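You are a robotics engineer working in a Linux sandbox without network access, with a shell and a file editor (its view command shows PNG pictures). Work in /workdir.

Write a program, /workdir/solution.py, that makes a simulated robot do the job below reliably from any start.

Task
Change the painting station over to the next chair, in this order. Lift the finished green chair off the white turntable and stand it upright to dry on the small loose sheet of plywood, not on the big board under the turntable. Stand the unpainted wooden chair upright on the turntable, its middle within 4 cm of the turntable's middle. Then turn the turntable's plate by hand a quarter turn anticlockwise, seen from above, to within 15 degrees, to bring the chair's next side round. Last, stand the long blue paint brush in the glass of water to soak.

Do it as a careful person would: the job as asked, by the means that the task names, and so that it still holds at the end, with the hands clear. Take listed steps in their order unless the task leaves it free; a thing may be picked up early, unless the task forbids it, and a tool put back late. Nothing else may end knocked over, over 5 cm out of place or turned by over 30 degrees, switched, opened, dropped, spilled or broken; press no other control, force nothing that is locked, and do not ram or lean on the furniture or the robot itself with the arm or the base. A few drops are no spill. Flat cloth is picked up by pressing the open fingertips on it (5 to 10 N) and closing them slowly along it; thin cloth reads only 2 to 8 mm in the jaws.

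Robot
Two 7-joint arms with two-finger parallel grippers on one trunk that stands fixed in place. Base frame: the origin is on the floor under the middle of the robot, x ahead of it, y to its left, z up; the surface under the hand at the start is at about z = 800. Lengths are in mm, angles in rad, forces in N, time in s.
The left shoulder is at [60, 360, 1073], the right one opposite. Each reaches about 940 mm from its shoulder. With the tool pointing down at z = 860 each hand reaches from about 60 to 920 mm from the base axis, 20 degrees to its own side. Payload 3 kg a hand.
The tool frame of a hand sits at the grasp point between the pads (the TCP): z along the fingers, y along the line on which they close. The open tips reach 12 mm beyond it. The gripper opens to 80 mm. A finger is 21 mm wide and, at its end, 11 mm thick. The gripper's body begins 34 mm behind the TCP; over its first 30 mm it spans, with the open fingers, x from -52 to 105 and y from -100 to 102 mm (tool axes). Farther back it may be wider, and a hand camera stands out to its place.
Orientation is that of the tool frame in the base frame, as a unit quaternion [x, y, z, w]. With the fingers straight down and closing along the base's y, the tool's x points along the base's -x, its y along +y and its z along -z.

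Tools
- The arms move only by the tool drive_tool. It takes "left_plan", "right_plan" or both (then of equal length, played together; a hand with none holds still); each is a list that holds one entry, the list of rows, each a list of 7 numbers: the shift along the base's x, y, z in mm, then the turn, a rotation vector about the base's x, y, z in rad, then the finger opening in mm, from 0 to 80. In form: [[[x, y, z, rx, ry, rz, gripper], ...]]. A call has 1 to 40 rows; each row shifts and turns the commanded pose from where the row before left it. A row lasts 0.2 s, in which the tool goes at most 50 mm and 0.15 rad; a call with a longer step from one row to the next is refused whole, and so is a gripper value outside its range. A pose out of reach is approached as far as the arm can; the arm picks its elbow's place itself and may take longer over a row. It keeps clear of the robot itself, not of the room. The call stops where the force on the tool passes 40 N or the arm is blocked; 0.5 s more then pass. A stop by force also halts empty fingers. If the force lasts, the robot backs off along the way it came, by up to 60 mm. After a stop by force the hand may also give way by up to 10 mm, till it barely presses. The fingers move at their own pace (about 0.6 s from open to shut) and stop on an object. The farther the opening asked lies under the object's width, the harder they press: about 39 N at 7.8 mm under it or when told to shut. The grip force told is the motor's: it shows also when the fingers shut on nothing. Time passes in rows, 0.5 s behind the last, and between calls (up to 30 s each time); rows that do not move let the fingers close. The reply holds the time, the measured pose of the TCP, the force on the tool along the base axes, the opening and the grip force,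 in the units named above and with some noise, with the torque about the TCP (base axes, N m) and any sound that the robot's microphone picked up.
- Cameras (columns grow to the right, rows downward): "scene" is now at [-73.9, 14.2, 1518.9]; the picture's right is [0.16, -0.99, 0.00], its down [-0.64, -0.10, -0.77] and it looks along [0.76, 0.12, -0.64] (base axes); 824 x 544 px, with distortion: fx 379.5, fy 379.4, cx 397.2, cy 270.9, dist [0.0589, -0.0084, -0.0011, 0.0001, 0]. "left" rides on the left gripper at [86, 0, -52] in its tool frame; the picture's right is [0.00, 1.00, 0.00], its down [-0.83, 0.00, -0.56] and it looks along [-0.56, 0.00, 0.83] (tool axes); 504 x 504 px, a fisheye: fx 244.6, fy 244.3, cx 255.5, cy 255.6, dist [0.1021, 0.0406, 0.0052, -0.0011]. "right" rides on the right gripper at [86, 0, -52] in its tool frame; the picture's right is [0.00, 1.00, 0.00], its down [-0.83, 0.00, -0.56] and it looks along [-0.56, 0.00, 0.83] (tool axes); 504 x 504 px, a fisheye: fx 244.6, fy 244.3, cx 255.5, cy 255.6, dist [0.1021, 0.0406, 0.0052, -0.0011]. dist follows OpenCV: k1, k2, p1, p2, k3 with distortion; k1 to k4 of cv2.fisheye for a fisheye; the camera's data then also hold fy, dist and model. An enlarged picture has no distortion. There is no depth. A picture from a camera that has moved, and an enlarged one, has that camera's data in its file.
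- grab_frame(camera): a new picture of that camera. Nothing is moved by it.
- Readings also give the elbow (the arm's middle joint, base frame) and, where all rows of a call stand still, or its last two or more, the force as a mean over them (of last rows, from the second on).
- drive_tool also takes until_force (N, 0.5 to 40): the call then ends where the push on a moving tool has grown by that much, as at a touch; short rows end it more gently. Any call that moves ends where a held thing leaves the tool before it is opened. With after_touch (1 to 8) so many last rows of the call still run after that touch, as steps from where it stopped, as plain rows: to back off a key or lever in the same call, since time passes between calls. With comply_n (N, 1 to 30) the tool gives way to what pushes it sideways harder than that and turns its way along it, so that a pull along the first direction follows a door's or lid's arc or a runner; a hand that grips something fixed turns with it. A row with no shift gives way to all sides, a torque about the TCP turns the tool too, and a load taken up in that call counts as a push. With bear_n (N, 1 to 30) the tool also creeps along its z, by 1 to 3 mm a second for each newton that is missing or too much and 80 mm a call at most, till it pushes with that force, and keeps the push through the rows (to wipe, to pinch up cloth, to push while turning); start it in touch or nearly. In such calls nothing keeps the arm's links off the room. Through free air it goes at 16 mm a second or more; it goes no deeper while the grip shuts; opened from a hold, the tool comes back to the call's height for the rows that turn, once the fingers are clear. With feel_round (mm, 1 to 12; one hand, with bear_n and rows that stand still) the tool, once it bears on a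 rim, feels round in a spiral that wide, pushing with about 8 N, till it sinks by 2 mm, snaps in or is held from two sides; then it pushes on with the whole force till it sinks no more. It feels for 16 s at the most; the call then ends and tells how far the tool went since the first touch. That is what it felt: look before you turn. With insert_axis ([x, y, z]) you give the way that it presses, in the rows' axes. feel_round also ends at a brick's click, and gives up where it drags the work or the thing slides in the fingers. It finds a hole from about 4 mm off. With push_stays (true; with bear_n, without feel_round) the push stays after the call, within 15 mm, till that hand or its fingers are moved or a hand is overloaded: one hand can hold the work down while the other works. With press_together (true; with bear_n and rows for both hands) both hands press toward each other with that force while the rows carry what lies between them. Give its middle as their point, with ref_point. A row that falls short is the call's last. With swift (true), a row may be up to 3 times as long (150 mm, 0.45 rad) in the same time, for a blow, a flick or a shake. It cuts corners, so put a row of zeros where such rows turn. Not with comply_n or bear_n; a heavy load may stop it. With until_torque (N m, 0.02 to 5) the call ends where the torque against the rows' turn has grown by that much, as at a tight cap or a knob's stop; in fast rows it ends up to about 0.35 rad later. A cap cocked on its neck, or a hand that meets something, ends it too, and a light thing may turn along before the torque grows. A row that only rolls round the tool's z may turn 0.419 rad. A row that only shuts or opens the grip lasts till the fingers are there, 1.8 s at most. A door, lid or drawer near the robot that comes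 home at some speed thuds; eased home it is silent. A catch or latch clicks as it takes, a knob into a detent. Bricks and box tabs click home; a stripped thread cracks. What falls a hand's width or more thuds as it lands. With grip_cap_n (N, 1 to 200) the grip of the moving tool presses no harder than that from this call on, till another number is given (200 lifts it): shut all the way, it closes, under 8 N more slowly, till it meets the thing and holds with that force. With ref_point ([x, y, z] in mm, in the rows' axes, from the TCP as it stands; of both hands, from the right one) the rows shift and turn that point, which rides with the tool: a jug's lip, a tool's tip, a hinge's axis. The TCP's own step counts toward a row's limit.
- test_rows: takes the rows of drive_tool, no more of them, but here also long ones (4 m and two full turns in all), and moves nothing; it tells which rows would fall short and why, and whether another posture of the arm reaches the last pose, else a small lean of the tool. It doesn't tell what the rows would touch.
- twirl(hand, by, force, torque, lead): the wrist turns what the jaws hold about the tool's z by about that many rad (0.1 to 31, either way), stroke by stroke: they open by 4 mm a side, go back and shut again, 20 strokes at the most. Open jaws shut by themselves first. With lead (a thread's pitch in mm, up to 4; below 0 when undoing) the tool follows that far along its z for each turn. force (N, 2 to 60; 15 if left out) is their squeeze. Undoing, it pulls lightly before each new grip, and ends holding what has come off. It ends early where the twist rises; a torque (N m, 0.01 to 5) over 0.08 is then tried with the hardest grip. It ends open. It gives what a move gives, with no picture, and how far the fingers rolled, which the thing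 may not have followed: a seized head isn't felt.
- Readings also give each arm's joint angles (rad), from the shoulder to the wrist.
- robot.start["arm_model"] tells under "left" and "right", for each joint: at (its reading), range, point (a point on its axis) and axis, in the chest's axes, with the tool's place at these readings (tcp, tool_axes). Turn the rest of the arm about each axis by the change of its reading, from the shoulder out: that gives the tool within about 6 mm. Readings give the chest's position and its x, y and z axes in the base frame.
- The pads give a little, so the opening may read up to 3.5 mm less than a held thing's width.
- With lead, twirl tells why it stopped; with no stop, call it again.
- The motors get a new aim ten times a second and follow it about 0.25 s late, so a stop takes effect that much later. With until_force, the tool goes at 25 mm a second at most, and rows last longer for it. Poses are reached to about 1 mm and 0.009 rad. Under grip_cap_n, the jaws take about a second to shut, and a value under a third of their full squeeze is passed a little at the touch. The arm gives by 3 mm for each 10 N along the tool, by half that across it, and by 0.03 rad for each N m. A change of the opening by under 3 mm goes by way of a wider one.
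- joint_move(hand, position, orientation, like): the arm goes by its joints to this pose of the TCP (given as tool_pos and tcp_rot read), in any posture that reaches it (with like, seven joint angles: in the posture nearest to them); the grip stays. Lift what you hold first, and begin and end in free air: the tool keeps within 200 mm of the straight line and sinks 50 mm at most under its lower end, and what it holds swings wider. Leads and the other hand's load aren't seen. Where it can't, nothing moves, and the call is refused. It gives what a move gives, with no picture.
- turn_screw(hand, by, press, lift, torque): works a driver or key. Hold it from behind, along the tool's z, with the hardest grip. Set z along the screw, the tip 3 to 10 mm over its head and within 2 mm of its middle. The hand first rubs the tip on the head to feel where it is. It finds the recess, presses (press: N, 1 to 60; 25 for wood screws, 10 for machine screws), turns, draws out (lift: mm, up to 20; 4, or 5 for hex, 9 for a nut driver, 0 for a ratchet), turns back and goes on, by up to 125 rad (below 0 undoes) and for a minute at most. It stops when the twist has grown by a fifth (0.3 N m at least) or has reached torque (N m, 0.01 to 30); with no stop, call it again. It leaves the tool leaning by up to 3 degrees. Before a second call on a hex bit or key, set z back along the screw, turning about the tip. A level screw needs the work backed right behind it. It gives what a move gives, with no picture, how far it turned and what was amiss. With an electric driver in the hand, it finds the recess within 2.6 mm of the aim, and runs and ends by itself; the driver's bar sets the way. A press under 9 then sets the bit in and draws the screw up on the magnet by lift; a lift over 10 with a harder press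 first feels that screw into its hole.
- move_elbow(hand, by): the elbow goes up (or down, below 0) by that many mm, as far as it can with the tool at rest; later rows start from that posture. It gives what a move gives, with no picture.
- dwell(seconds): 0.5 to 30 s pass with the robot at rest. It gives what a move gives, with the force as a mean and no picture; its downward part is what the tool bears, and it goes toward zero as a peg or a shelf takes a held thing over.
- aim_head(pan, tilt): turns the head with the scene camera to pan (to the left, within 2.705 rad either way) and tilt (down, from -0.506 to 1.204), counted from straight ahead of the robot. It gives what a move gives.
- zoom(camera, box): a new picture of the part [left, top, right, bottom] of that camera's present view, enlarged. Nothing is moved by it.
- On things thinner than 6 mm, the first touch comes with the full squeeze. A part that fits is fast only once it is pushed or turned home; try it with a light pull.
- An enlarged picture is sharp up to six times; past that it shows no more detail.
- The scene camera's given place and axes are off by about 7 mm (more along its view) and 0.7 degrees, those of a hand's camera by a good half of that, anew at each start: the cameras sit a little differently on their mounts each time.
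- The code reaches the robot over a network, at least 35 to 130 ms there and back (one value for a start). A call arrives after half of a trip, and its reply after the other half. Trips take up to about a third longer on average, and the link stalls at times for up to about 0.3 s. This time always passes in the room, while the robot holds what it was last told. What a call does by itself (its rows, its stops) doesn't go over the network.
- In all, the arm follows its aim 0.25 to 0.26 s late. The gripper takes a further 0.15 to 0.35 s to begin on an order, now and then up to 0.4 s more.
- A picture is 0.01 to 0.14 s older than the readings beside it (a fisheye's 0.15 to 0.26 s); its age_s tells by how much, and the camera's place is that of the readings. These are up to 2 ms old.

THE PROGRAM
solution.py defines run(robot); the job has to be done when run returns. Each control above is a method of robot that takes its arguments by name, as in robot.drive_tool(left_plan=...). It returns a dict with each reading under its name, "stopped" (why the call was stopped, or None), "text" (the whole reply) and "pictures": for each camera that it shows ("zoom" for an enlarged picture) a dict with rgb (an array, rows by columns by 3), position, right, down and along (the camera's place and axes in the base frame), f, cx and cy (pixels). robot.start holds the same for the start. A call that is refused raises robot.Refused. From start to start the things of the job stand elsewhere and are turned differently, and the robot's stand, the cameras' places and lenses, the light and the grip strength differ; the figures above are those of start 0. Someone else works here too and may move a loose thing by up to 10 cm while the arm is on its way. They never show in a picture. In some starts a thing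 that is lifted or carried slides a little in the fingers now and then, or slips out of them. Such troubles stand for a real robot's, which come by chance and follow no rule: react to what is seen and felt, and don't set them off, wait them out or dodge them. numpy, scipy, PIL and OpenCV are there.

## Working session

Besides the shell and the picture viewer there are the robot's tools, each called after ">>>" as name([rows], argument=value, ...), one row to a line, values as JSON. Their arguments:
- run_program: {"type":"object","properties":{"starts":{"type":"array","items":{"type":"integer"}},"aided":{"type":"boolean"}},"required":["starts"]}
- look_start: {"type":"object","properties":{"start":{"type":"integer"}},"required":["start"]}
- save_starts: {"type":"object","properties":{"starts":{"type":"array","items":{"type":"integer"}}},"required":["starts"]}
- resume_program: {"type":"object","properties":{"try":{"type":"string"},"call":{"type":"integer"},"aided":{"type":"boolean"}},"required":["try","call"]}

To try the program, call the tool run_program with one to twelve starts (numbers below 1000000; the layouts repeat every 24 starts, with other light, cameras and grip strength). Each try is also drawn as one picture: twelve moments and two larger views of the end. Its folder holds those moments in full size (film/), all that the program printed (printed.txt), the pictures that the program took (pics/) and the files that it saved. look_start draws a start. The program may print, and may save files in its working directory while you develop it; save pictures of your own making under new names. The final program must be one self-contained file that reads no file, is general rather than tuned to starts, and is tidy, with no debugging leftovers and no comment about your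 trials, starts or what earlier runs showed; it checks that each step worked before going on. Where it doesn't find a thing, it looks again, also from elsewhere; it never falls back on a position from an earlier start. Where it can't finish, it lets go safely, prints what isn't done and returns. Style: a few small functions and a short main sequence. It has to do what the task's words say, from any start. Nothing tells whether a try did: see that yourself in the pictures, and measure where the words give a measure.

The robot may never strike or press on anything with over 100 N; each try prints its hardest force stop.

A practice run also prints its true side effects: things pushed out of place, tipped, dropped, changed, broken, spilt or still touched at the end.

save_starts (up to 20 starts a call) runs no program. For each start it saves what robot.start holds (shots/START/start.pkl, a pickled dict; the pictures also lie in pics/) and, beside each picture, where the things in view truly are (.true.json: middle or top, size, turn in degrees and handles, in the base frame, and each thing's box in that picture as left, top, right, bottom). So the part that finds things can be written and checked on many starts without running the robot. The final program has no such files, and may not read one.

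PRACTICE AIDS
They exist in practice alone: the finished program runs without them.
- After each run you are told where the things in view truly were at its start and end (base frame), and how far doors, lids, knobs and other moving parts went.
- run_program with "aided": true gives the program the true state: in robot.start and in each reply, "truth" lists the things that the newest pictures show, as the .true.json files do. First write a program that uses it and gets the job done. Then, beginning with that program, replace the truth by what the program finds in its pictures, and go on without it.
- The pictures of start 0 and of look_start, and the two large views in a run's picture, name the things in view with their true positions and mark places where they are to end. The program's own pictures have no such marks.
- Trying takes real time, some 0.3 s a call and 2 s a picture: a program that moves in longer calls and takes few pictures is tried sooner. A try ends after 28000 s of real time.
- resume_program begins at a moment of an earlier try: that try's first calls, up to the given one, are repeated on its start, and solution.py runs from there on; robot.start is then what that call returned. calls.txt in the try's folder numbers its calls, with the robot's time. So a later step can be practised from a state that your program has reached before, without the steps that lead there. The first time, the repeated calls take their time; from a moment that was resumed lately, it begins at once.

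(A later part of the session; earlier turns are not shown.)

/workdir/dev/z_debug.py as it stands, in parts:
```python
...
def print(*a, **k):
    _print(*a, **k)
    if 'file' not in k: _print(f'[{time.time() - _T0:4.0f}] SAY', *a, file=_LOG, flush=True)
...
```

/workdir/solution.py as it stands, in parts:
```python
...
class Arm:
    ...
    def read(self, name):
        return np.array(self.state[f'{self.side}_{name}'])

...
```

View /workdir/dev/m0.png

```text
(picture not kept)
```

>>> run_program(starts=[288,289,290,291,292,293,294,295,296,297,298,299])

```text
start 288: the program ran to its end; ended at 296 s after 118 calls; force stops 0; side effects: none; picture: runs/043_start288/film.png
truly, at the start (base frame, mm): finished model chair middle [951.0, -306.0, 965.0], turned 132.0 degrees; plywood sheet middle [440.0, 307.0, 804.0], turned -136.0 degrees; small wooden chair middle [696.0, -368.0, 885.0], turned 50.0 degrees; turntable top [974.0, -341.0, 880.0], turned -180.0 degrees; turntable plate middle [974.0, -341.0, 872.0], turned to 0.0 degrees (shut 0.0, open 90.0); blue art brush middle [390.0, -77.0, 805.0], turned 100.0 degrees; rinsing glass middle [544.0, -203.0, 846.0], turned -10.0 degrees; teach arm upper link middle [913.0, 108.0, 927.0], turned to -0.0 degrees (shut 0.0, open 60.0); lid of the green paint middle [620.0, 295.0, 845.0], turned 180.0 degrees; lid of the blue paint middle [700.0, 295.0, 845.0], turned 180.0 degrees; teach arm fore link middle [904.0, 83.0, 890.0], turned to 0.0 degrees (shut 0.0, open 100.0); lid of the red paint middle [780.0, 295.0, 845.0], turned 180.0 degrees; pot of green paint middle [620.0, 295.0, 823.0], turned 180.0 degrees; pot of blue paint middle [700.0, 295.0, 823.0], turned 180.0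 degrees; teach arm swivel middle [937.0, 133.0, 884.0], turned to -0.0 degrees (shut 0.0, open -45.0); pot of red paint middle [780.0, 295.0, 823.0], turned 180.0 degrees
truly, at the end (base frame, mm): finished model chair middle [438.0, 315.0, 894.0], turned -151.0 degrees; plywood sheet middle [440.0, 307.0, 804.0], turned -136.0 degrees; small wooden chair middle [975.0, -356.0, 965.0], turned 166.0 degrees; turntable top [974.0, -341.0, 880.0], turned -89.0 degrees; turntable plate middle [974.0, -341.0, 872.0], turned to 90.8 degrees (shut 0.0, open 90.0); blue art brush middle [539.0, -240.0, 902.0], turned 79.0 degrees; rinsing glass middle [544.0, -203.0, 846.0], turned -10.0 degrees; lid of the green paint middle [620.0, 295.0, 845.0], turned 180.0 degrees; teach arm upper link middle [913.0, 108.0, 927.0], turned to -0.0 degrees (shut 0.0, open 60.0); teach arm fore link middle [904.0, 83.0, 890.0], turned to 0.0 degrees (shut 0.0, open 100.0)
truly, parts that move: turntable plate turns from 0 (shut) to 90 (open) degrees: 0 at the start, 0 to 90.8 on the way, 90.8 at the end; teach arm upper link turns from 0 (shut) to 60 (open) degrees: -0 at the start, -0 to -0 on the way, -0 at the end; teach arm fore link turns from 0 (shut) to 100 (open) degrees: 0 at the start, 0 to 0 on the way, 0 at the end; teach arm swivel turns from 0 (shut) to -45 (open) degrees: -0 at the start, -0 to -0 on the way, -0 at the end; teach arm hand turns from 0 (shut) to 110 (open) degrees: 0 at the start, 0 to 0 on the way, 0 at the end; turntable knob turns from -135 (shut) to 135 (open) degrees: -0 at the start, -0 to -0 on the way, -0 at the end; yellow play button slides from 0 (shut) to 1 (open) mm: -0 at the start, -0 to -0 on the way, -0 at the end; power switch turns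 from 0 (shut) to 28 (open) degrees: 0 at the start, 0 to 0 on the way, 0 at the end
Done: stand the green chair on the plywood sheet
Trying again: the arm fell short of a pose
Done: stand the wooden chair on the turntable
Done: turn the plate a quarter turn
Done: stand the brush in the glass

start 289: the program ran to its end; ended at 308 s after 132 calls; force stops 0; side effects: none; picture: runs/043_start289/film.png
truly, at the start (base frame, mm): finished model chair middle [950.0, -290.0, 965.0], turned -37.0 degrees; plywood sheet middle [334.0, 207.0, 804.0], turned -107.0 degrees; small wooden chair middle [573.0, -474.0, 885.0], turned -31.0 degrees; turntable top [923.0, -341.0, 880.0], turned 180.0 degrees; turntable plate middle [923.0, -341.0, 872.0], turned to 0.0 degrees (shut 0.0, open 90.0); blue art brush middle [326.0, -258.0, 805.0], turned 13.0 degrees; rinsing glass middle [302.0, -147.0, 846.0], turned -19.0 degrees
truly, at the end (base frame, mm): finished model chair middle [333.0, 201.0, 894.0], turned 14.0 degrees; plywood sheet middle [334.0, 207.0, 804.0], turned -107.0 degrees; small wooden chair middle [925.0, -341.0, 965.0], turned 117.0 degrees; turntable plate middle [923.0, -341.0, 872.0], turned to 86.1 degrees (shut 0.0, open 90.0); blue art brush middle [274.0, -171.0, 901.0], turned 39.0 degrees; rinsing glass middle [302.0, -147.0, 846.0], turned -19.0 degrees
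truly, parts that move: turntable plate turns from 0 (shut) to 90 (open) degrees: 0 at the start, -0.5 to 86.2 on the way, 86.1 at the end; teach arm fore link turns from 0 (shut) to 100 (open) degrees: 0 at the start, 0 to 0 on the way, 0 at the end; teach arm upper link turns from 0 (shut) to 60 (open) degrees: -0 at the start, -0 to -0 on the way, -0 at the end; turntable knob turns from -135 (shut) to 135 (open) degrees: -0 at the start, -0 to -0 on the way, -0 at the end; yellow play button slides from 0 (shut) to 1 (open) mm: -0 at the start, -0 to -0 on the way, -0 at the end; teach arm hand turns from 0 (shut) to 110 (open) degrees: 0 at the start, 0 to 0 on the way, 0 at the end; power switch turns from 0 (shut) to 28 (open) degrees: 0 at the start, 0 to 0 on the way, 0 at the end; teach arm swivel turns from 0 (shut) to -45 (open) degrees: -0 at the start, -0 to -0 on the way, -0 at the end
Done: stand the green chair on the plywood sheet
Done: stand the wooden chair on the turntable
Done: turn the plate a quarter turn
Done: stand the brush in the glass

start 290: the program ran to its end; ended at 327 s after 139 calls; force stops 0; side effects: none; picture: runs/043_start290/film.png
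truly, at the start (base frame, mm): finished model chair middle [963.0, -377.0, 965.0], turned -54.0 degrees; plywood sheet middle [378.0, 128.0, 804.0], turned 115.0 degrees; small wooden chair middle [693.0, -425.0, 885.0], turned 73.0 degrees; turntable top [924.0, -391.0, 880.0], turned -180.0 degrees; turntable plate middle [924.0, -391.0, 872.0], turned to 0.0 degrees (shut 0.0, open 90.0); blue art brush middle [334.0, -444.0, 805.0], turned -10.0 degrees; rinsing glass middle [293.0, -330.0, 846.0], turned 142.0 degrees
truly, at the end (base frame, mm): finished model chair middle [373.0, 123.0, 894.0], turned -34.0 degrees; plywood sheet middle [378.0, 128.0, 804.0], turned 115.0 degrees; small wooden chair middle [923.0, -387.0, 965.0], turned -107.0 degrees; turntable top [924.0, -391.0, 880.0], turned -92.0 degrees; turntable plate middle [924.0, -391.0, 872.0], turned to 87.9 degrees (shut 0.0, open 90.0); blue art brush middle [275.0, -363.0, 901.0], turned 62.0 degrees; rinsing glass middle [293.0, -330.0, 846.0], turned 142.0 degrees
truly, parts that move: turntable plate turns from 0 (shut) to 90 (open) degrees: 0 at the start, -0.1 to 88.1 on the way, 87.9 at the end; teach arm upper link turns from 0 (shut) to 60 (open) degrees: -0 at the start, -0 to -0 on the way, -0 at the end; teach arm fore link turns from 0 (shut) to 100 (open) degrees: 0 at the start, 0 to 0 on the way, 0 at the end; teach arm hand turns from 0 (shut) to 110 (open) degrees: 0 at the start, 0 to 0 on the way, 0 at the end; teach arm swivel turns from 0 (shut) to -45 (open) degrees: -0 at the start, -0 to -0 on the way, -0 at the end; turntable knob turns from -135 (shut) to 135 (open) degrees: -0 at the start, -0 to -0 on the way, -0 at the end; yellow play button slides from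 0 (shut) to 1 (open) mm: -0 at the start, -0 to -0 on the way, -0 at the end; power switch turns from 0 (shut) to 28 (open) degrees: 0 at the start, 0 to 0 on the way, 0 at the end
Done: stand the green chair on the plywood sheet
Done: stand the wooden chair on the turntable
Done: turn the plate a quarter turn
Done: stand the brush in the glass

start 291: the program ran to its end; ended at 334 s after 139 calls; force stops 0; side effects: none; picture: runs/043_start291/film.png
truly, at the start (base frame, mm): finished model chair middle [944.0, -265.0, 965.0], turned -18.0 degrees; plywood sheet middle [434.0, 94.0, 804.0], turned -22.0 degrees; small wooden chair middle [625.0, -431.0, 885.0], turned -112.0 degrees; turntable top [974.0, -341.0, 880.0], turned -180.0 degrees; turntable plate middle [974.0, -341.0, 872.0], turned to 0.0 degrees (shut 0.0, open 90.0); blue art brush middle [340.0, -281.0, 805.0], turned -55.0 degrees; rinsing glass middle [422.0, -104.0, 846.0], turned -120.0 degrees; lid of the green paint middle [620.0, 295.0, 845.0], turned 180.0 degrees; pot of green paint middle [620.0, 295.0, 823.0], turned 180.0 degrees; lid of the blue paint middle [700.0, 295.0, 845.0], turned 180.0 degrees; teach arm upper link middle [913.0, 108.0, 927.0], turned to -0.0 degrees (shut 0.0, open 60.0); teach arm fore link middle [904.0, 83.0, 890.0], turned to 0.0 degrees (shut 0.0, open 100.0); pot of blue paint middle [700.0, 295.0, 823.0], turned 180.0 degrees
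truly, at the end (base frame, mm): finished model chair middle [429.0, 88.0, 894.0], turned -37.0 degrees; plywood sheet middle [434.0, 94.0, 804.0], turned -23.0 degrees; small wooden chair middle [973.0, -340.0, 965.0], turned 42.0 degrees; turntable top [974.0, -341.0, 880.0], turned -91.0 degrees; turntable plate middle [974.0, -341.0, 872.0], turned to 89.2 degrees (shut 0.0, open 90.0); blue art brush middle [387.0, -116.0, 902.0], turned 21.0 degrees; rinsing glass middle [422.0, -104.0, 846.0], turned -120.0 degrees; teach arm fore link middle [904.0, 83.0, 890.0], turned to 0.0 degrees (shut 0.0, open 100.0); teach arm upper link middle [913.0, 108.0, 927.0], turned to -0.0 degrees (shut 0.0, open 60.0)
truly, parts that move: turntable plate turns from 0 (shut) to 90 (open) degrees: 0 at the start, -0.3 to 89.3 on the way, 89.2 at the end; teach arm upper link turns from 0 (shut) to 60 (open) degrees: -0 at the start, -0 to -0 on the way, -0 at the end; teach arm fore link turns from 0 (shut) to 100 (open) degrees: 0 at the start, 0 to 0 on the way, 0 at the end; teach arm hand turns from 0 (shut) to 110 (open) degrees: 0 at the start, 0 to 0 on the way, 0 at the end; teach arm swivel turns from 0 (shut) to -45 (open) degrees: -0 at the start, -0 to -0 on the way, -0 at the end; turntable knob turns from -135 (shut) to 135 (open) degrees: -0 at the start, -0 to -0 on the way, -0 at the end; yellow play button slides from 0 (shut) to 1 (open) mm: -0 at the start, -0 to -0 on the way, -0 at the end
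Done: stand the green chair on the plywood sheet
Done: stand the wooden chair on the turntable
Done: turn the plate a quarter turn
Done: stand the brush in the glass

start 292: the program ran to its end; ended at 275 s after 118 calls; force stops 0; side effects: none; picture: runs/043_start292/film.png
truly, at the start (base frame, mm): finished model chair middle [939.0, -349.0, 965.0], turned -129.0 degrees; plywood sheet middle [451.0, 142.0, 804.0], turned -97.0 degrees; small wooden chair middle [772.0, -488.0, 885.0], turned -123.0 degrees; turntable top [974.0, -391.0, 880.0], turned -180.0 degrees; turntable plate middle [974.0, -391.0, 872.0], turned to 0.0 degrees (shut 0.0, open 90.0); blue art brush middle [527.0, -222.0, 805.0], turned 129.0 degrees; rinsing glass middle [332.0, -44.0, 846.0], turned 160.0 degrees; lid of the green paint middle [620.0, 245.0, 845.0], turned 180.0 degrees; pot of green paint middle [620.0, 245.0, 823.0], turned 180.0 degrees; lid of the blue paint middle [700.0, 245.0, 845.0], turned 180.0 degrees; pot of blue paint middle [700.0, 245.0, 823.0], turned 180.0 degrees; teach arm upper link middle [913.0, 58.0, 927.0], turned to -0.0 degrees (shut 0.0, open 60.0); lid of the red paint middle [780.0, 245.0, 845.0], turned 180.0 degrees; teach arm fore link middle [904.0, 33.0, 890.0], turned to 0.0 degrees (shut 0.0, open 100.0)
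truly, at the end (base frame, mm): finished model chair middle [450.0, 135.0, 894.0], turned -6.0 degrees; plywood sheet middle [451.0, 142.0, 804.0], turned -97.0 degrees; small wooden chair middle [970.0, -391.0, 965.0], turned 57.0 degrees; turntable top [974.0, -391.0, 880.0], turned -93.0 degrees; turntable plate middle [974.0, -391.0, 872.0], turned to 86.9 degrees (shut 0.0, open 90.0); blue art brush middle [297.0, -32.0, 901.0], turned -19.0 degrees; rinsing glass middle [332.0, -44.0, 846.0], turned 161.0 degrees
truly, parts that move: turntable plate turns from 0 (shut) to 90 (open) degrees: 0 at the start, 0 to 87 on the way, 86.9 at the end; teach arm upper link turns from 0 (shut) to 60 (open) degrees: -0 at the start, -0 to -0 on the way, -0 at the end; teach arm fore link turns from 0 (shut) to 100 (open) degrees: 0 at the start, 0 to 0 on the way, 0 at the end; teach arm hand turns from 0 (shut) to 110 (open) degrees: 0 at the start, 0 to 0 on the way, 0 at the end; teach arm swivel turns from 0 (shut) to -45 (open) degrees: -0 at the start, -0 to -0 on the way, -0 at the end; turntable knob turns from -135 (shut) to 135 (open) degrees: -0 at the start, -0 to -0 on the way, -0 at the end
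Done: stand the green chair on the plywood sheet
Done: stand the wooden chair on the turntable
Done: turn the plate a quarter turn
Done: stand the brush in the glass

start 293: the program ran to its end; ended at 322 s after 145 calls; force stops 0; side effects: none; picture: runs/043_start293/film.png
truly, at the start (base frame, mm): finished model chair middle [993.0, -361.0, 965.0], turned -79.0 degrees; plywood sheet middle [475.0, 21.0, 804.0], turned -23.0 degrees; small wooden chair middle [612.0, -523.0, 885.0], turned 145.0 degrees; turntable top [924.0, -391.0, 880.0], turned -180.0 degrees; turntable plate middle [924.0, -391.0, 872.0], turned to 0.0 degrees (shut 0.0, open 90.0); blue art brush middle [416.0, -476.0, 805.0], turned 127.0 degrees; rinsing glass middle [502.0, -245.0, 846.0], turned -108.0 degrees; teach arm upper link middle [863.0, 58.0, 927.0], turned to -0.0 degrees (shut 0.0, open 60.0); teach arm fore link middle [854.0, 33.0, 890.0], turned to 0.0 degrees (shut 0.0, open 100.0); lid of the green paint middle [570.0, 245.0, 845.0], turned 180.0 degrees; lid of the blue paint middle [650.0, 245.0, 845.0], turned 180.0 degrees
truly, at the end (base frame, mm): finished model chair middle [469.0, 27.0, 894.0], turned -128.0 degrees; plywood sheet middle [475.0, 21.0, 804.0], turned -23.0 degrees; small wooden chair middle [922.0, -389.0, 965.0], turned -90.0 degrees; turntable top [924.0, -391.0, 880.0], turned -92.0 degrees; turntable plate middle [924.0, -391.0, 872.0], turned to 87.8 degrees (shut 0.0, open 90.0); blue art brush middle [477.0, -273.0, 901.0], turned 47.0 degrees; rinsing glass middle [502.0, -245.0, 846.0], turned -108.0 degrees; teach arm upper link middle [863.0, 58.0, 927.0], turned to -0.0 degrees (shut 0.0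, open 60.0); teach arm fore link middle [854.0, 33.0, 890.0], turned to 0.0 degrees (shut 0.0, open 100.0); teach arm hand middle [849.0, 49.0, 838.0], turned to 0.0 degrees (shut 0.0, open 110.0); teach arm swivel middle [887.0, 83.0, 884.0], turned to -0.0 degrees (shut 0.0, open -45.0); lid of the green paint middle [570.0, 245.0, 845.0], turned 180.0 degrees; lid of the blue paint middle [650.0, 245.0, 845.0], turned 180.0 degrees
truly, parts that move: turntable plate turns from 0 (shut) to 90 (open) degrees: 0 at the start, 0 to 87.9 on the way, 87.8 at the end; teach arm upper link turns from 0 (shut) to 60 (open) degrees: -0 at the start, -0 to -0 on the way, -0 at the end; teach arm fore link turns from 0 (shut) to 100 (open) degrees: 0 at the start, 0 to 0 on the way, 0 at the end; teach arm hand turns from 0 (shut) to 110 (open) degrees: 0 at the start, 0 to 0 on the way, 0 at the end; teach arm swivel turns from 0 (shut) to -45 (open) degrees: -0 at the start, -0 to -0 on the way, -0 at the end; turntable knob turns from -135 (shut) to 135 (open) degrees: -0 at the start, -0 to -0 on the way, -0 at the end; yellow play button slides from 0 (shut) to 1 (open) mm: -0 at the start, -0 to -0 on the way, -0 at the end; power switch turns from 0 (shut) to 28 (open) degrees: 0 at the start, 0 to 0 on the way, 0 at the end
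Done: stand the green chair on the plywood sheet
Done: stand the wooden chair on the turntable
Done: turn the plate a quarter turn
Trying again: the jaws closed to 0 mm, not on the brush
Done: stand the brush in the glass

start 294: the program ran to its end; ended at 281 s after 117 calls; force stops 0; side effects: none; picture: runs/043_start294/film.png
truly, at the start (base frame, mm): finished model chair middle [999.0, -312.0, 965.0], turned -126.0 degrees; plywood sheet middle [325.0, 188.0, 804.0], turned -80.0 degrees; small wooden chair middle [673.0, -391.0, 885.0], turned -16.0 degrees; turntable top [924.0, -341.0, 880.0], turned -180.0 degrees; turntable plate middle [924.0, -341.0, 872.0], turned to 0.0 degrees (shut 0.0, open 90.0); blue art brush middle [313.0, -172.0, 805.0], turned -149.0 degrees; rinsing glass middle [463.0, -321.0, 846.0], turned -118.0 degrees; teach arm upper link middle [863.0, 108.0, 927.0], turned to -0.0 degrees (shut 0.0, open 60.0); teach arm fore link middle [854.0, 83.0, 890.0], turned to 0.0 degrees (shut 0.0, open 100.0); lid of the green paint middle [570.0, 295.0, 845.0], turned 180.0 degrees
truly, at the end (base frame, mm): finished model chair middle [318.0, 186.0, 894.0], turned -63.0 degrees; plywood sheet middle [325.0, 188.0, 804.0], turned -80.0 degrees; small wooden chair middle [929.0, -339.0, 965.0], turned 133.0 degrees; turntable top [924.0, -341.0, 880.0], turned -93.0 degrees; turntable plate middle [924.0, -341.0, 872.0], turned to 87.0 degrees (shut 0.0, open 90.0); blue art brush middle [426.0, -322.0, 902.0], turned 0.0 degrees; rinsing glass middle [463.0, -321.0, 846.0], turned -118.0 degrees
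truly, parts that move: turntable plate turns from 0 (shut) to 90 (open) degrees: 0 at the start, 0 to 87.2 on the way, 87 at the end; teach arm upper link turns from 0 (shut) to 60 (open) degrees: -0 at the start, -0 to -0 on the way, -0 at the end; teach arm fore link turns from 0 (shut) to 100 (open) degrees: 0 at the start, 0 to 0 on the way, 0 at the end; teach arm swivel turns from 0 (shut) to -45 (open) degrees: -0 at the start, -0 to -0 on the way, -0 at the end; teach arm hand turns from 0 (shut) to 110 (open) degrees: 0 at the start, 0 to 0 on the way, 0 at the end; turntable knob turns from -135 (shut) to 135 (open) degrees: -0 at the start, -0 to -0 on the way, -0 at the end; yellow play button slides from 0 (shut) to 1 (open) mm: -0 at the start, -0 to -0 on the way, -0 at the end
Done: stand the green chair on the plywood sheet
Done: stand the wooden chair on the turntable
Done: turn the plate a quarter turn
Done: stand the brush in the glass

start 295: the program ran to its end; ended at 300 s after 130 calls; force stops 0; side effects: none; picture: runs/043_start295/film.png
truly, at the start (base frame, mm): finished model chair middle [1000.0, -316.0, 965.0], turned -114.0 degrees; plywood sheet middle [325.0, 71.0, 804.0], turned 112.0 degrees; small wooden chair middle [749.0, -451.0, 885.0], turned 105.0 degrees; turntable top [924.0, -341.0, 880.0], turned -180.0 degrees; turntable plate middle [924.0, -341.0, 872.0], turned to 0.0 degrees (shut 0.0, open 90.0); blue art brush middle [327.0, -149.0, 805.0], turned 149.0 degrees; rinsing glass middle [500.0, -272.0, 846.0], turned 100.0 degrees; teach arm upper link middle [863.0, 108.0, 927.0], turned to -0.0 degrees (shut 0.0, open 60.0); teach arm fore link middle [854.0, 83.0, 890.0], turned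 to 0.0 degrees (shut 0.0, open 100.0); teach arm hand middle [849.0, 99.0, 838.0], turned to 0.0 degrees (shut 0.0, open 110.0); teach arm swivel middle [887.0, 133.0, 884.0], turned to -0.0 degrees (shut 0.0, open -45.0); lid of the blue paint middle [650.0, 295.0, 845.0], turned 180.0 degrees; lid of the green paint middle [570.0, 295.0, 845.0], turned 180.0 degrees; sleeved lead middle [926.0, 120.0, 853.0]; lid of the red paint middle [730.0, 295.0, 845.0], turned 180.0 degrees; pot of blue paint middle [650.0, 295.0, 823.0], turned 180.0 degrees
truly, at the end (base frame, mm): finished model chair middle [321.0, 70.0, 894.0], turned -68.0 degrees; plywood sheet middle [325.0, 71.0, 804.0], turned 112.0 degrees; small wooden chair middle [922.0, -339.0, 965.0], turned -108.0 degrees; turntable top [924.0, -341.0, 880.0], turned -93.0 degrees; turntable plate middle [924.0, -341.0, 872.0], turned to 86.5 degrees (shut 0.0, open 90.0); blue art brush middle [469.0, -251.0, 902.0], turned -40.0 degrees; rinsing glass middle [500.0, -272.0, 846.0], turned 100.0 degrees
truly, parts that move: turntable plate turns from 0 (shut) to 90 (open) degrees: 0 at the start, 0 to 86.7 on the way, 86.5 at the end; teach arm upper link turns from 0 (shut) to 60 (open) degrees: -0 at the start, -0 to -0 on the way, -0 at the end; teach arm fore link turns from 0 (shut) to 100 (open) degrees: 0 at the start, 0 to 0 on the way, 0 at the end; teach arm hand turns from 0 (shut) to 110 (open) degrees: 0 at the start, 0 to 0 on the way, 0 at the end; teach arm swivel turns from 0 (shut) to -45 (open) degrees: -0 at the start, -0 to -0 on the way, -0 at the end; turntable knob turns from -135 (shut) to 135 (open) degrees: -0 at the start, -0 to -0 on the way, -0 at the end; yellow play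 button slides from 0 (shut) to 1 (open) mm: -0 at the start, -0 to -0 on the way, -0 at the end; power switch turns from 0 (shut) to 28 (open) degrees: 0 at the start, 0 to 0 on the way, 0 at the end
Trying again: the hand was stopped: stopped in row 28 (right hand): the held thing left the tool; the commanded pose is now the measured one
Done: stand the green chair on the plywood sheet
Done: stand the wooden chair on the turntable
Done: turn the plate a quarter turn
Done: stand the brush in the glass

start 296: the program ran to its end; ended at 334 s after 145 calls; force stops 0; side effects: none; picture: runs/043_start296/film.png
truly, at the start (base frame, mm): finished model chair middle [941.0, -296.0, 965.0], turned -106.0 degrees; plywood sheet middle [348.0, 219.0, 804.0], turned 98.0 degrees; small wooden chair middle [606.0, -438.0, 885.0], turned 82.0 degrees; turntable top [874.0, -341.0, 880.0], turned -180.0 degrees; turntable plate middle [874.0, -341.0, 872.0], turned to 0.0 degrees (shut 0.0, open 90.0); blue art brush middle [421.0, -382.0, 805.0], turned 106.0 degrees; rinsing glass middle [369.0, -178.0, 846.0], turned -147.0 degrees; teach arm upper link middle [813.0, 108.0, 927.0], turned to -0.0 degrees (shut 0.0, open 60.0); teach arm fore link middle [804.0, 83.0, 890.0], turned to 0.0 degrees (shut 0.0, open 100.0); teach arm swivel middle [837.0, 133.0, 884.0], turned to -0.0 degrees (shut 0.0, open -45.0); teach arm hand middle [799.0, 99.0, 838.0], turned to 0.0 degrees (shut 0.0, open 110.0); yellow signal wire middle [869.0, 92.0, 868.0]; lid of the red paint middle [680.0, 295.0, 845.0], turned 180.0 degrees; lid of the blue paint middle [600.0, 295.0, 845.0], turned 180.0 degrees; stirring stick middle [730.0, 245.0, 802.0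], turned -4.0 degrees; lid of the green paint middle [520.0, 295.0, 845.0], turned 180.0 degrees
truly, at the end (base frame, mm): finished model chair middle [347.0, 211.0, 894.0], turned 9.0 degrees; plywood sheet middle [348.0, 219.0, 804.0], turned 98.0 degrees; small wooden chair middle [872.0, -336.0, 965.0], turned -120.0 degrees; turntable top [874.0, -341.0, 880.0], turned -91.0 degrees; turntable plate middle [874.0, -341.0, 872.0], turned to 88.5 degrees (shut 0.0, open 90.0); blue art brush middle [334.0, -191.0, 902.0], turned 20.0 degrees; rinsing glass middle [369.0, -178.0, 846.0], turned -147.0 degrees; teach arm fore link middle [804.0, 83.0, 890.0], turned to 0.0 degrees (shut 0.0, open 100.0)
truly, parts that move: turntable plate turns from 0 (shut) to 90 (open) degrees: 0 at the start, -0.3 to 88.5 on the way, 88.5 at the end; teach arm upper link turns from 0 (shut) to 60 (open) degrees: -0 at the start, -0 to -0 on the way, -0 at the end; teach arm fore link turns from 0 (shut) to 100 (open) degrees: 0 at the start, 0 to 0 on the way, 0 at the end; teach arm swivel turns from 0 (shut) to -45 (open) degrees: -0 at the start, -0 to -0 on the way, -0 at the end; teach arm hand turns from 0 (shut) to 110 (open) degrees: 0 at the start, 0 to 0 on the way, 0 at the end; turntable knob turns from -135 (shut) to 135 (open) degrees: -0 at the start, -0 to -0 on the way, -0 at the end; yellow play button slides from 0 (shut) to 1 (open) mm: -0 at the start, -0 to -0 on the way, -0 at the end; power switch turns from 0 (shut) to 28 (open) degrees: 0 at the start, 0 to 0 on the way, 0 at the end
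Done: stand the green chair on the plywood sheet
Done: stand the wooden chair on the turntable
Done: turn the plate a quarter turn
Done: stand the brush in the glass

start 297: the program ran to its end; ended at 267 s after 112 calls; force stops 0; side effects: none; picture: runs/043_start297/film.png
truly, at the start (base frame, mm): finished model chair middle [813.0, -338.0, 965.0], turned 93.0 degrees; plywood sheet middle [359.0, 195.0, 804.0], turned 170.0 degrees; small wooden chair middle [551.0, -443.0, 885.0], turned -120.0 degrees; turntable top [874.0, -341.0, 880.0], turned -180.0 degrees; turntable plate middle [874.0, -341.0, 872.0], turned to 0.0 degrees (shut 0.0, open 90.0); blue art brush middle [390.0, -191.0, 805.0], turned -94.0 degrees; rinsing glass middle [235.0, -76.0, 846.0], turned 8.0 degrees; teach arm upper link middle [813.0, 108.0, 927.0], turned to -0.0 degrees (shut 0.0, open 60.0); teach arm fore link middle [804.0, 83.0, 890.0], turned to 0.0 degrees (shut 0.0, open 100.0); teach arm swivel middle [837.0, 133.0, 884.0], turned to -0.0 degrees (shut 0.0, open -45.0); teach arm hand middle [799.0, 99.0, 838.0], turned to 0.0 degrees (shut 0.0, open 110.0); lid of the blue paint middle [600.0, 295.0, 845.0], turned 180.0 degrees; lid of the green paint middle [520.0, 295.0, 845.0], turned 180.0 degrees; yellow signal wire middle [869.0, 92.0, 868.0]; grey signal wire middle [872.0, 87.0, 863.0]; lid of the red paint middle [680.0, 295.0, 845.0], turned 180.0 degrees
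truly, at the end (base frame, mm): finished model chair middle [365.0, 200.0, 894.0], turned 157.0 degrees; plywood sheet middle [359.0, 195.0, 804.0], turned 170.0 degrees; small wooden chair middle [871.0, -342.0, 965.0], turned 11.0 degrees; turntable plate middle [874.0, -341.0, 872.0], turned to 88.6 degrees (shut 0.0, open 90.0); blue art brush middle [198.0, -73.0, 901.0], turned 0.0 degrees; rinsing glass middle [235.0, -76.0, 846.0], turned 8.0 degrees
truly, parts that move: turntable plate turns from 0 (shut) to 90 (open) degrees: 0 at the start, 0 to 88.6 on the way, 88.6 at the end; teach arm upper link turns from 0 (shut) to 60 (open) degrees: -0 at the start, -0 to -0 on the way, -0 at the end; teach arm fore link turns from 0 (shut) to 100 (open) degrees: 0 at the start, 0 to 0 on the way, 0 at the end; teach arm swivel turns from 0 (shut) to -45 (open) degrees: -0 at the start, -0 to -0 on the way, -0 at the end; teach arm hand turns from 0 (shut) to 110 (open) degrees: 0 at the start, 0 to 0 on the way, 0 at the end; turntable knob turns from -135 (shut) to 135 (open) degrees: -0 at the start, -0 to -0 on the way, -0 at the end; yellow play button slides from 0 (shut) to 1 (open) mm: -0 at the start, -0 to -0 on the way, -0 at the end; power switch turns from 0 (shut) to 28 (open) degrees: 0 at the start, 0 to 0 on the way, 0 at the end
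Done: stand the green chair on the plywood sheet
Done: stand the wooden chair on the turntable
Done: turn the plate a quarter turn
Done: stand the brush in the glass

start 298: the program ran to its end; ended at 270 s after 115 calls; force stops 0; side effects: none; picture: runs/043_start298/film.png
truly, at the start (base frame, mm): finished model chair middle [579.0, -1119.0, 965.0], turned -101.0 degrees; plywood sheet middle [540.0, -460.0, 804.0], turned -141.0 degrees; small wooden chair middle [297.0, -944.0, 885.0], turned 49.0 degrees; turntable top [518.0, -1071.0, 880.0], turned 135.0 degrees; turntable plate middle [518.0, -1071.0, 872.0], turned to 0.0 degrees (shut 0.0, open 90.0); blue art brush middle [135.0, -671.0, 805.0], turned 108.0 degrees; rinsing glass middle [320.0, -634.0, 846.0], turned -164.0 degrees
truly, at the end (base frame, mm): finished model chair middle [533.0, -456.0, 894.0], turned -126.0 degrees; plywood sheet middle [540.0, -460.0, 804.0], turned -141.0 degrees; blue art brush middle [328.0, -598.0, 902.0], turned -101.0 degrees; rinsing glass middle [320.0, -634.0, 846.0], turned -164.0 degrees
truly, parts that move: turntable plate turns from 0 (shut) to 90 (open) degrees: 0 at the start, 0 to 91.3 on the way, 91.2 at the end; teach arm upper link turns from 0 (shut) to 60 (open) degrees: -0 at the start, -0 to -0 on the way, -0 at the end; teach arm fore link turns from 0 (shut) to 100 (open) degrees: 0 at the start, 0 to 0 on the way, 0 at the end; teach arm hand turns from 0 (shut) to 110 (open) degrees: 0 at the start, 0 to 0 on the way, 0 at the end; teach arm swivel turns from 0 (shut) to -45 (open) degrees: -0 at the start, -0 to -0 on the way, -0 at the end; turntable knob turns from -135 (shut) to 135 (open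) degrees: -0 at the start, -0 to -0 on the way, -0 at the end; yellow play button slides from 0 (shut) to 1 (open) mm: -0 at the start, -0 to -0 on the way, -0 at the end; power switch turns from 0 (shut) to 28 (open) degrees: 0 at the start, 0 to 0 on the way, 0 at the end
Done: stand the green chair on the plywood sheet
Done: stand the wooden chair on the turntable
Done: turn the plate a quarter turn
Done: stand the brush in the glass

start 299: the program ran to its end; ended at 263 s after 110 calls; force stops 0; side effects: none; picture: runs/043_start299/film.png
truly, at the start (base frame, mm): finished model chair middle [818.0, -353.0, 965.0], turned -128.0 degrees; plywood sheet middle [329.0, 203.0, 804.0], turned -163.0 degrees; small wooden chair middle [647.0, -368.0, 885.0], turned -99.0 degrees; turntable top [874.0, -341.0, 880.0], turned 180.0 degrees; turntable plate middle [874.0, -341.0, 872.0], turned to -0.0 degrees (shut 0.0, open 90.0); blue art brush middle [409.0, -238.0, 805.0], turned -13.0 degrees; rinsing glass middle [232.0, -136.0, 846.0], turned -93.0 degrees; teach arm upper link middle [813.0, 108.0, 927.0], turned to -0.0 degrees (shut 0.0, open 60.0); teach arm fore link middle [804.0, 83.0, 890.0], turned to 0.0 degrees (shut 0.0, open 100.0); teach arm hand middle [799.0, 99.0, 838.0], turned to 0.0 degrees (shut 0.0, open 110.0); teach arm swivel middle [837.0, 133.0, 884.0], turned to -0.0 degrees (shut 0.0, open -45.0); lid of the green paint middle [520.0, 295.0, 845.0], turned 180.0 degrees; lid of the blue paint middle [600.0, 295.0, 845.0], turned 180.0 degrees
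truly, at the end (base frame, mm): finished model chair middle [321.0, 199.0, 894.0], turned -43.0 degrees; plywood sheet middle [329.0, 203.0, 804.0], turned -163.0 degrees; small wooden chair middle [873.0, -342.0, 965.0], turned 13.0 degrees; turntable top [874.0, -341.0, 880.0], turned -93.0 degrees; turntable plate middle [874.0, -341.0, 872.0], turned to 86.8 degrees (shut 0.0, open 90.0); blue art brush middle [196.0, -125.0, 901.0], turned -17.0 degrees; rinsing glass middle [232.0, -136.0, 846.0], turned -93.0 degrees
truly, parts that move: turntable plate turns from 0 (shut) to 90 (open) degrees: -0 at the start, -0 to 86.8 on the way, 86.8 at the end; teach arm upper link turns from 0 (shut) to 60 (open) degrees: -0 at the start, -0 to -0 on the way, -0 at the end; teach arm fore link turns from 0 (shut) to 100 (open) degrees: 0 at the start, 0 to 0 on the way, 0 at the end; teach arm hand turns from 0 (shut) to 110 (open) degrees: 0 at the start, 0 to 0 on the way, 0 at the end; teach arm swivel turns from 0 (shut) to -45 (open) degrees: -0 at the start, -0 to -0 on the way, -0 at the end; turntable knob turns from -135 (shut) to 135 (open) degrees: -0 at the start, -0 to -0 on the way, -0 at the end; yellow play button slides from 0 (shut) to 1 (open) mm: -0 at the start, -0 to -0 on the way, -0 at the end
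Done: stand the green chair on the plywood sheet
Done: stand the wooden chair on the turntable
Done: turn the plate a quarter turn
Done: stand the brush in the glass
```

```bash
cd /workdir; cmp solution.py final_040.py && cmp solution.py runs/043_start298/solution.py && echo "solution.py is the clean file that was run"
echo "slips:"; grep -c "held thing left\|slipped out" runs/040_*/printed.txt runs/043_*/printed.txt | grep -v ":0"
echo "other retries:"; grep -h "Trying again" runs/040_*/printed.txt runs/043_*/printed.txt | grep -v "held thing left\|slipped out" | sort | uniq -c
grep -l "Trying again" runs/040_*/printed.txt runs/043_*/printed.txt | wc -l; grep -l "Gave up" runs/04[0-3]_*/printed.txt | wc -l
ls runs/043_start298/pics | grep png | tr '\n' ' '
python - <<'E'
import glob, cv2, numpy as np
fs = sorted(glob.glob('/workdir/runs/043_start298/pics/*right*.png'))[-8:]
ims = [cv2.putText(cv2.resize(cv2.imread(f), (380, 380)), f.split('/')[-1], (5, 20), 0, .6, (0, 255, 255), 2) for f in fs]
ims += [np.zeros_like(ims[0])] * (8 - len(ims))
cv2.imwrite('/workdir/dev/check298.png', np.vstack([np.hstack(ims[:4]), np.hstack(ims[4:])]))
E
```

```text
solution.py is the clean file that was run
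slips:
runs/040_start255/printed.txt:2
runs/040_start260/printed.txt:3
runs/040_start262/printed.txt:1
runs/043_start295/printed.txt:1
other retries:
      1 Trying again: the arm fell short of a pose
      1 Trying again: the brush did not come to rest where it should
      1 Trying again: the brush is not where it was
      1 Trying again: the hand did not get round the brush
      4 Trying again: the jaws closed to 0 mm, not on the brush
      4 Trying again: there is no way to set the brush down
11
0
000_left.png 000_right.png 000_scene.png 002_right.png 012_right.png 016_right.png 020_right.png 025_right.png 032_right.png 036_right.png 041_right.png 046_right.png 053_right.png 062_right.png 068_right.png 072_right.png 077_right.png 082_right.png 088_right.png 095_right.png 109_right.png 115_right.png 118_right.png 128_right.png 134_right.png 141_right.png 
```

View /workdir/dev/check298.png

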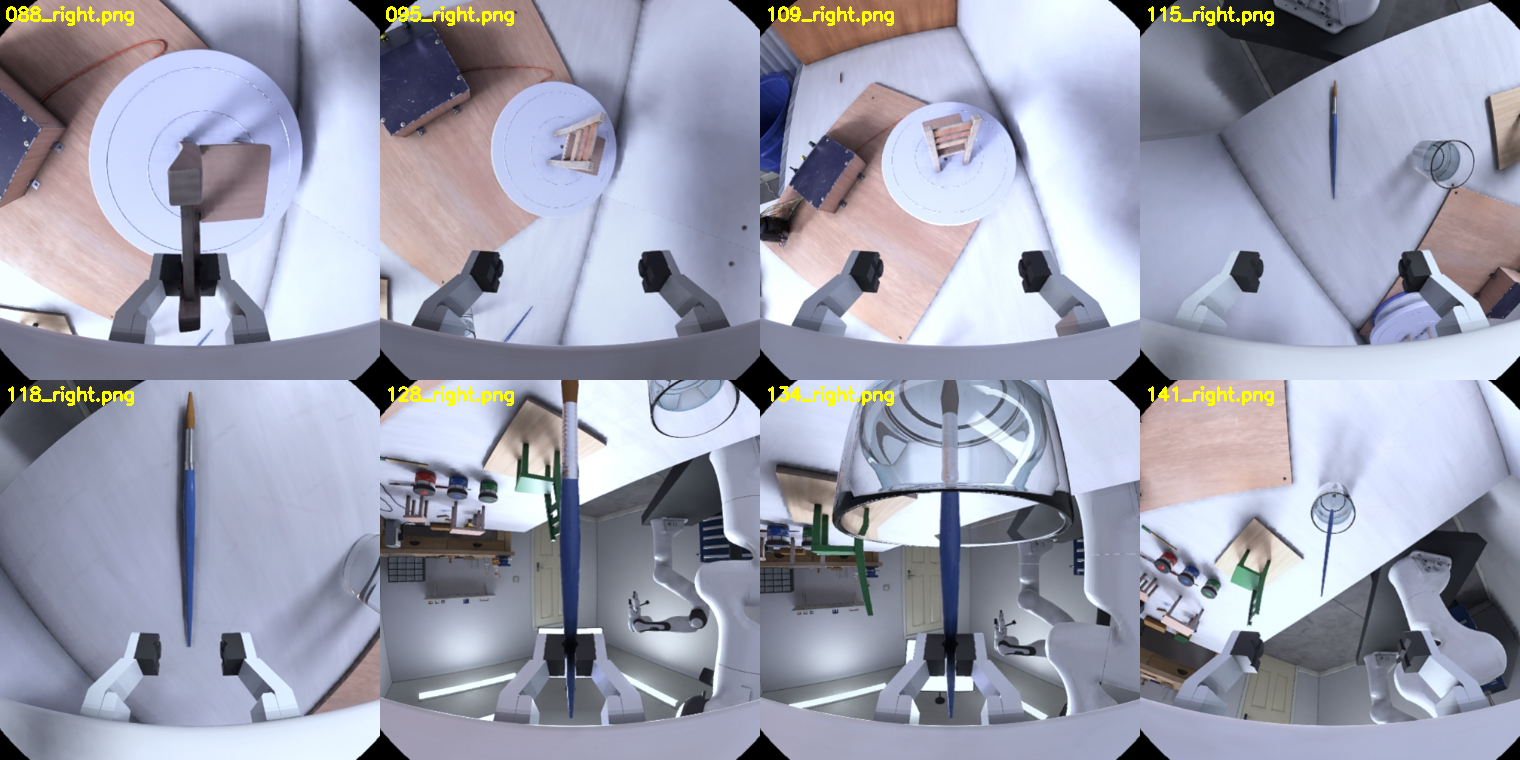

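```bash
cd /workdir && f=$(find . -name final_040.py | head -1) && cmp solution.py "$f" && echo "identical to $f" && wc -l solution.py && python3 -c "import ast;ast.parse(open('solution.py').read());print('parses')" && (grep -nE "open\(|pickle|np\.load|imread|imwrite|\.save\(|truth" solution.py || echo "no file access or truth use")
```

```text
identical to ./final_040.py
1490 solution.py
parses
no file access or truth use
```

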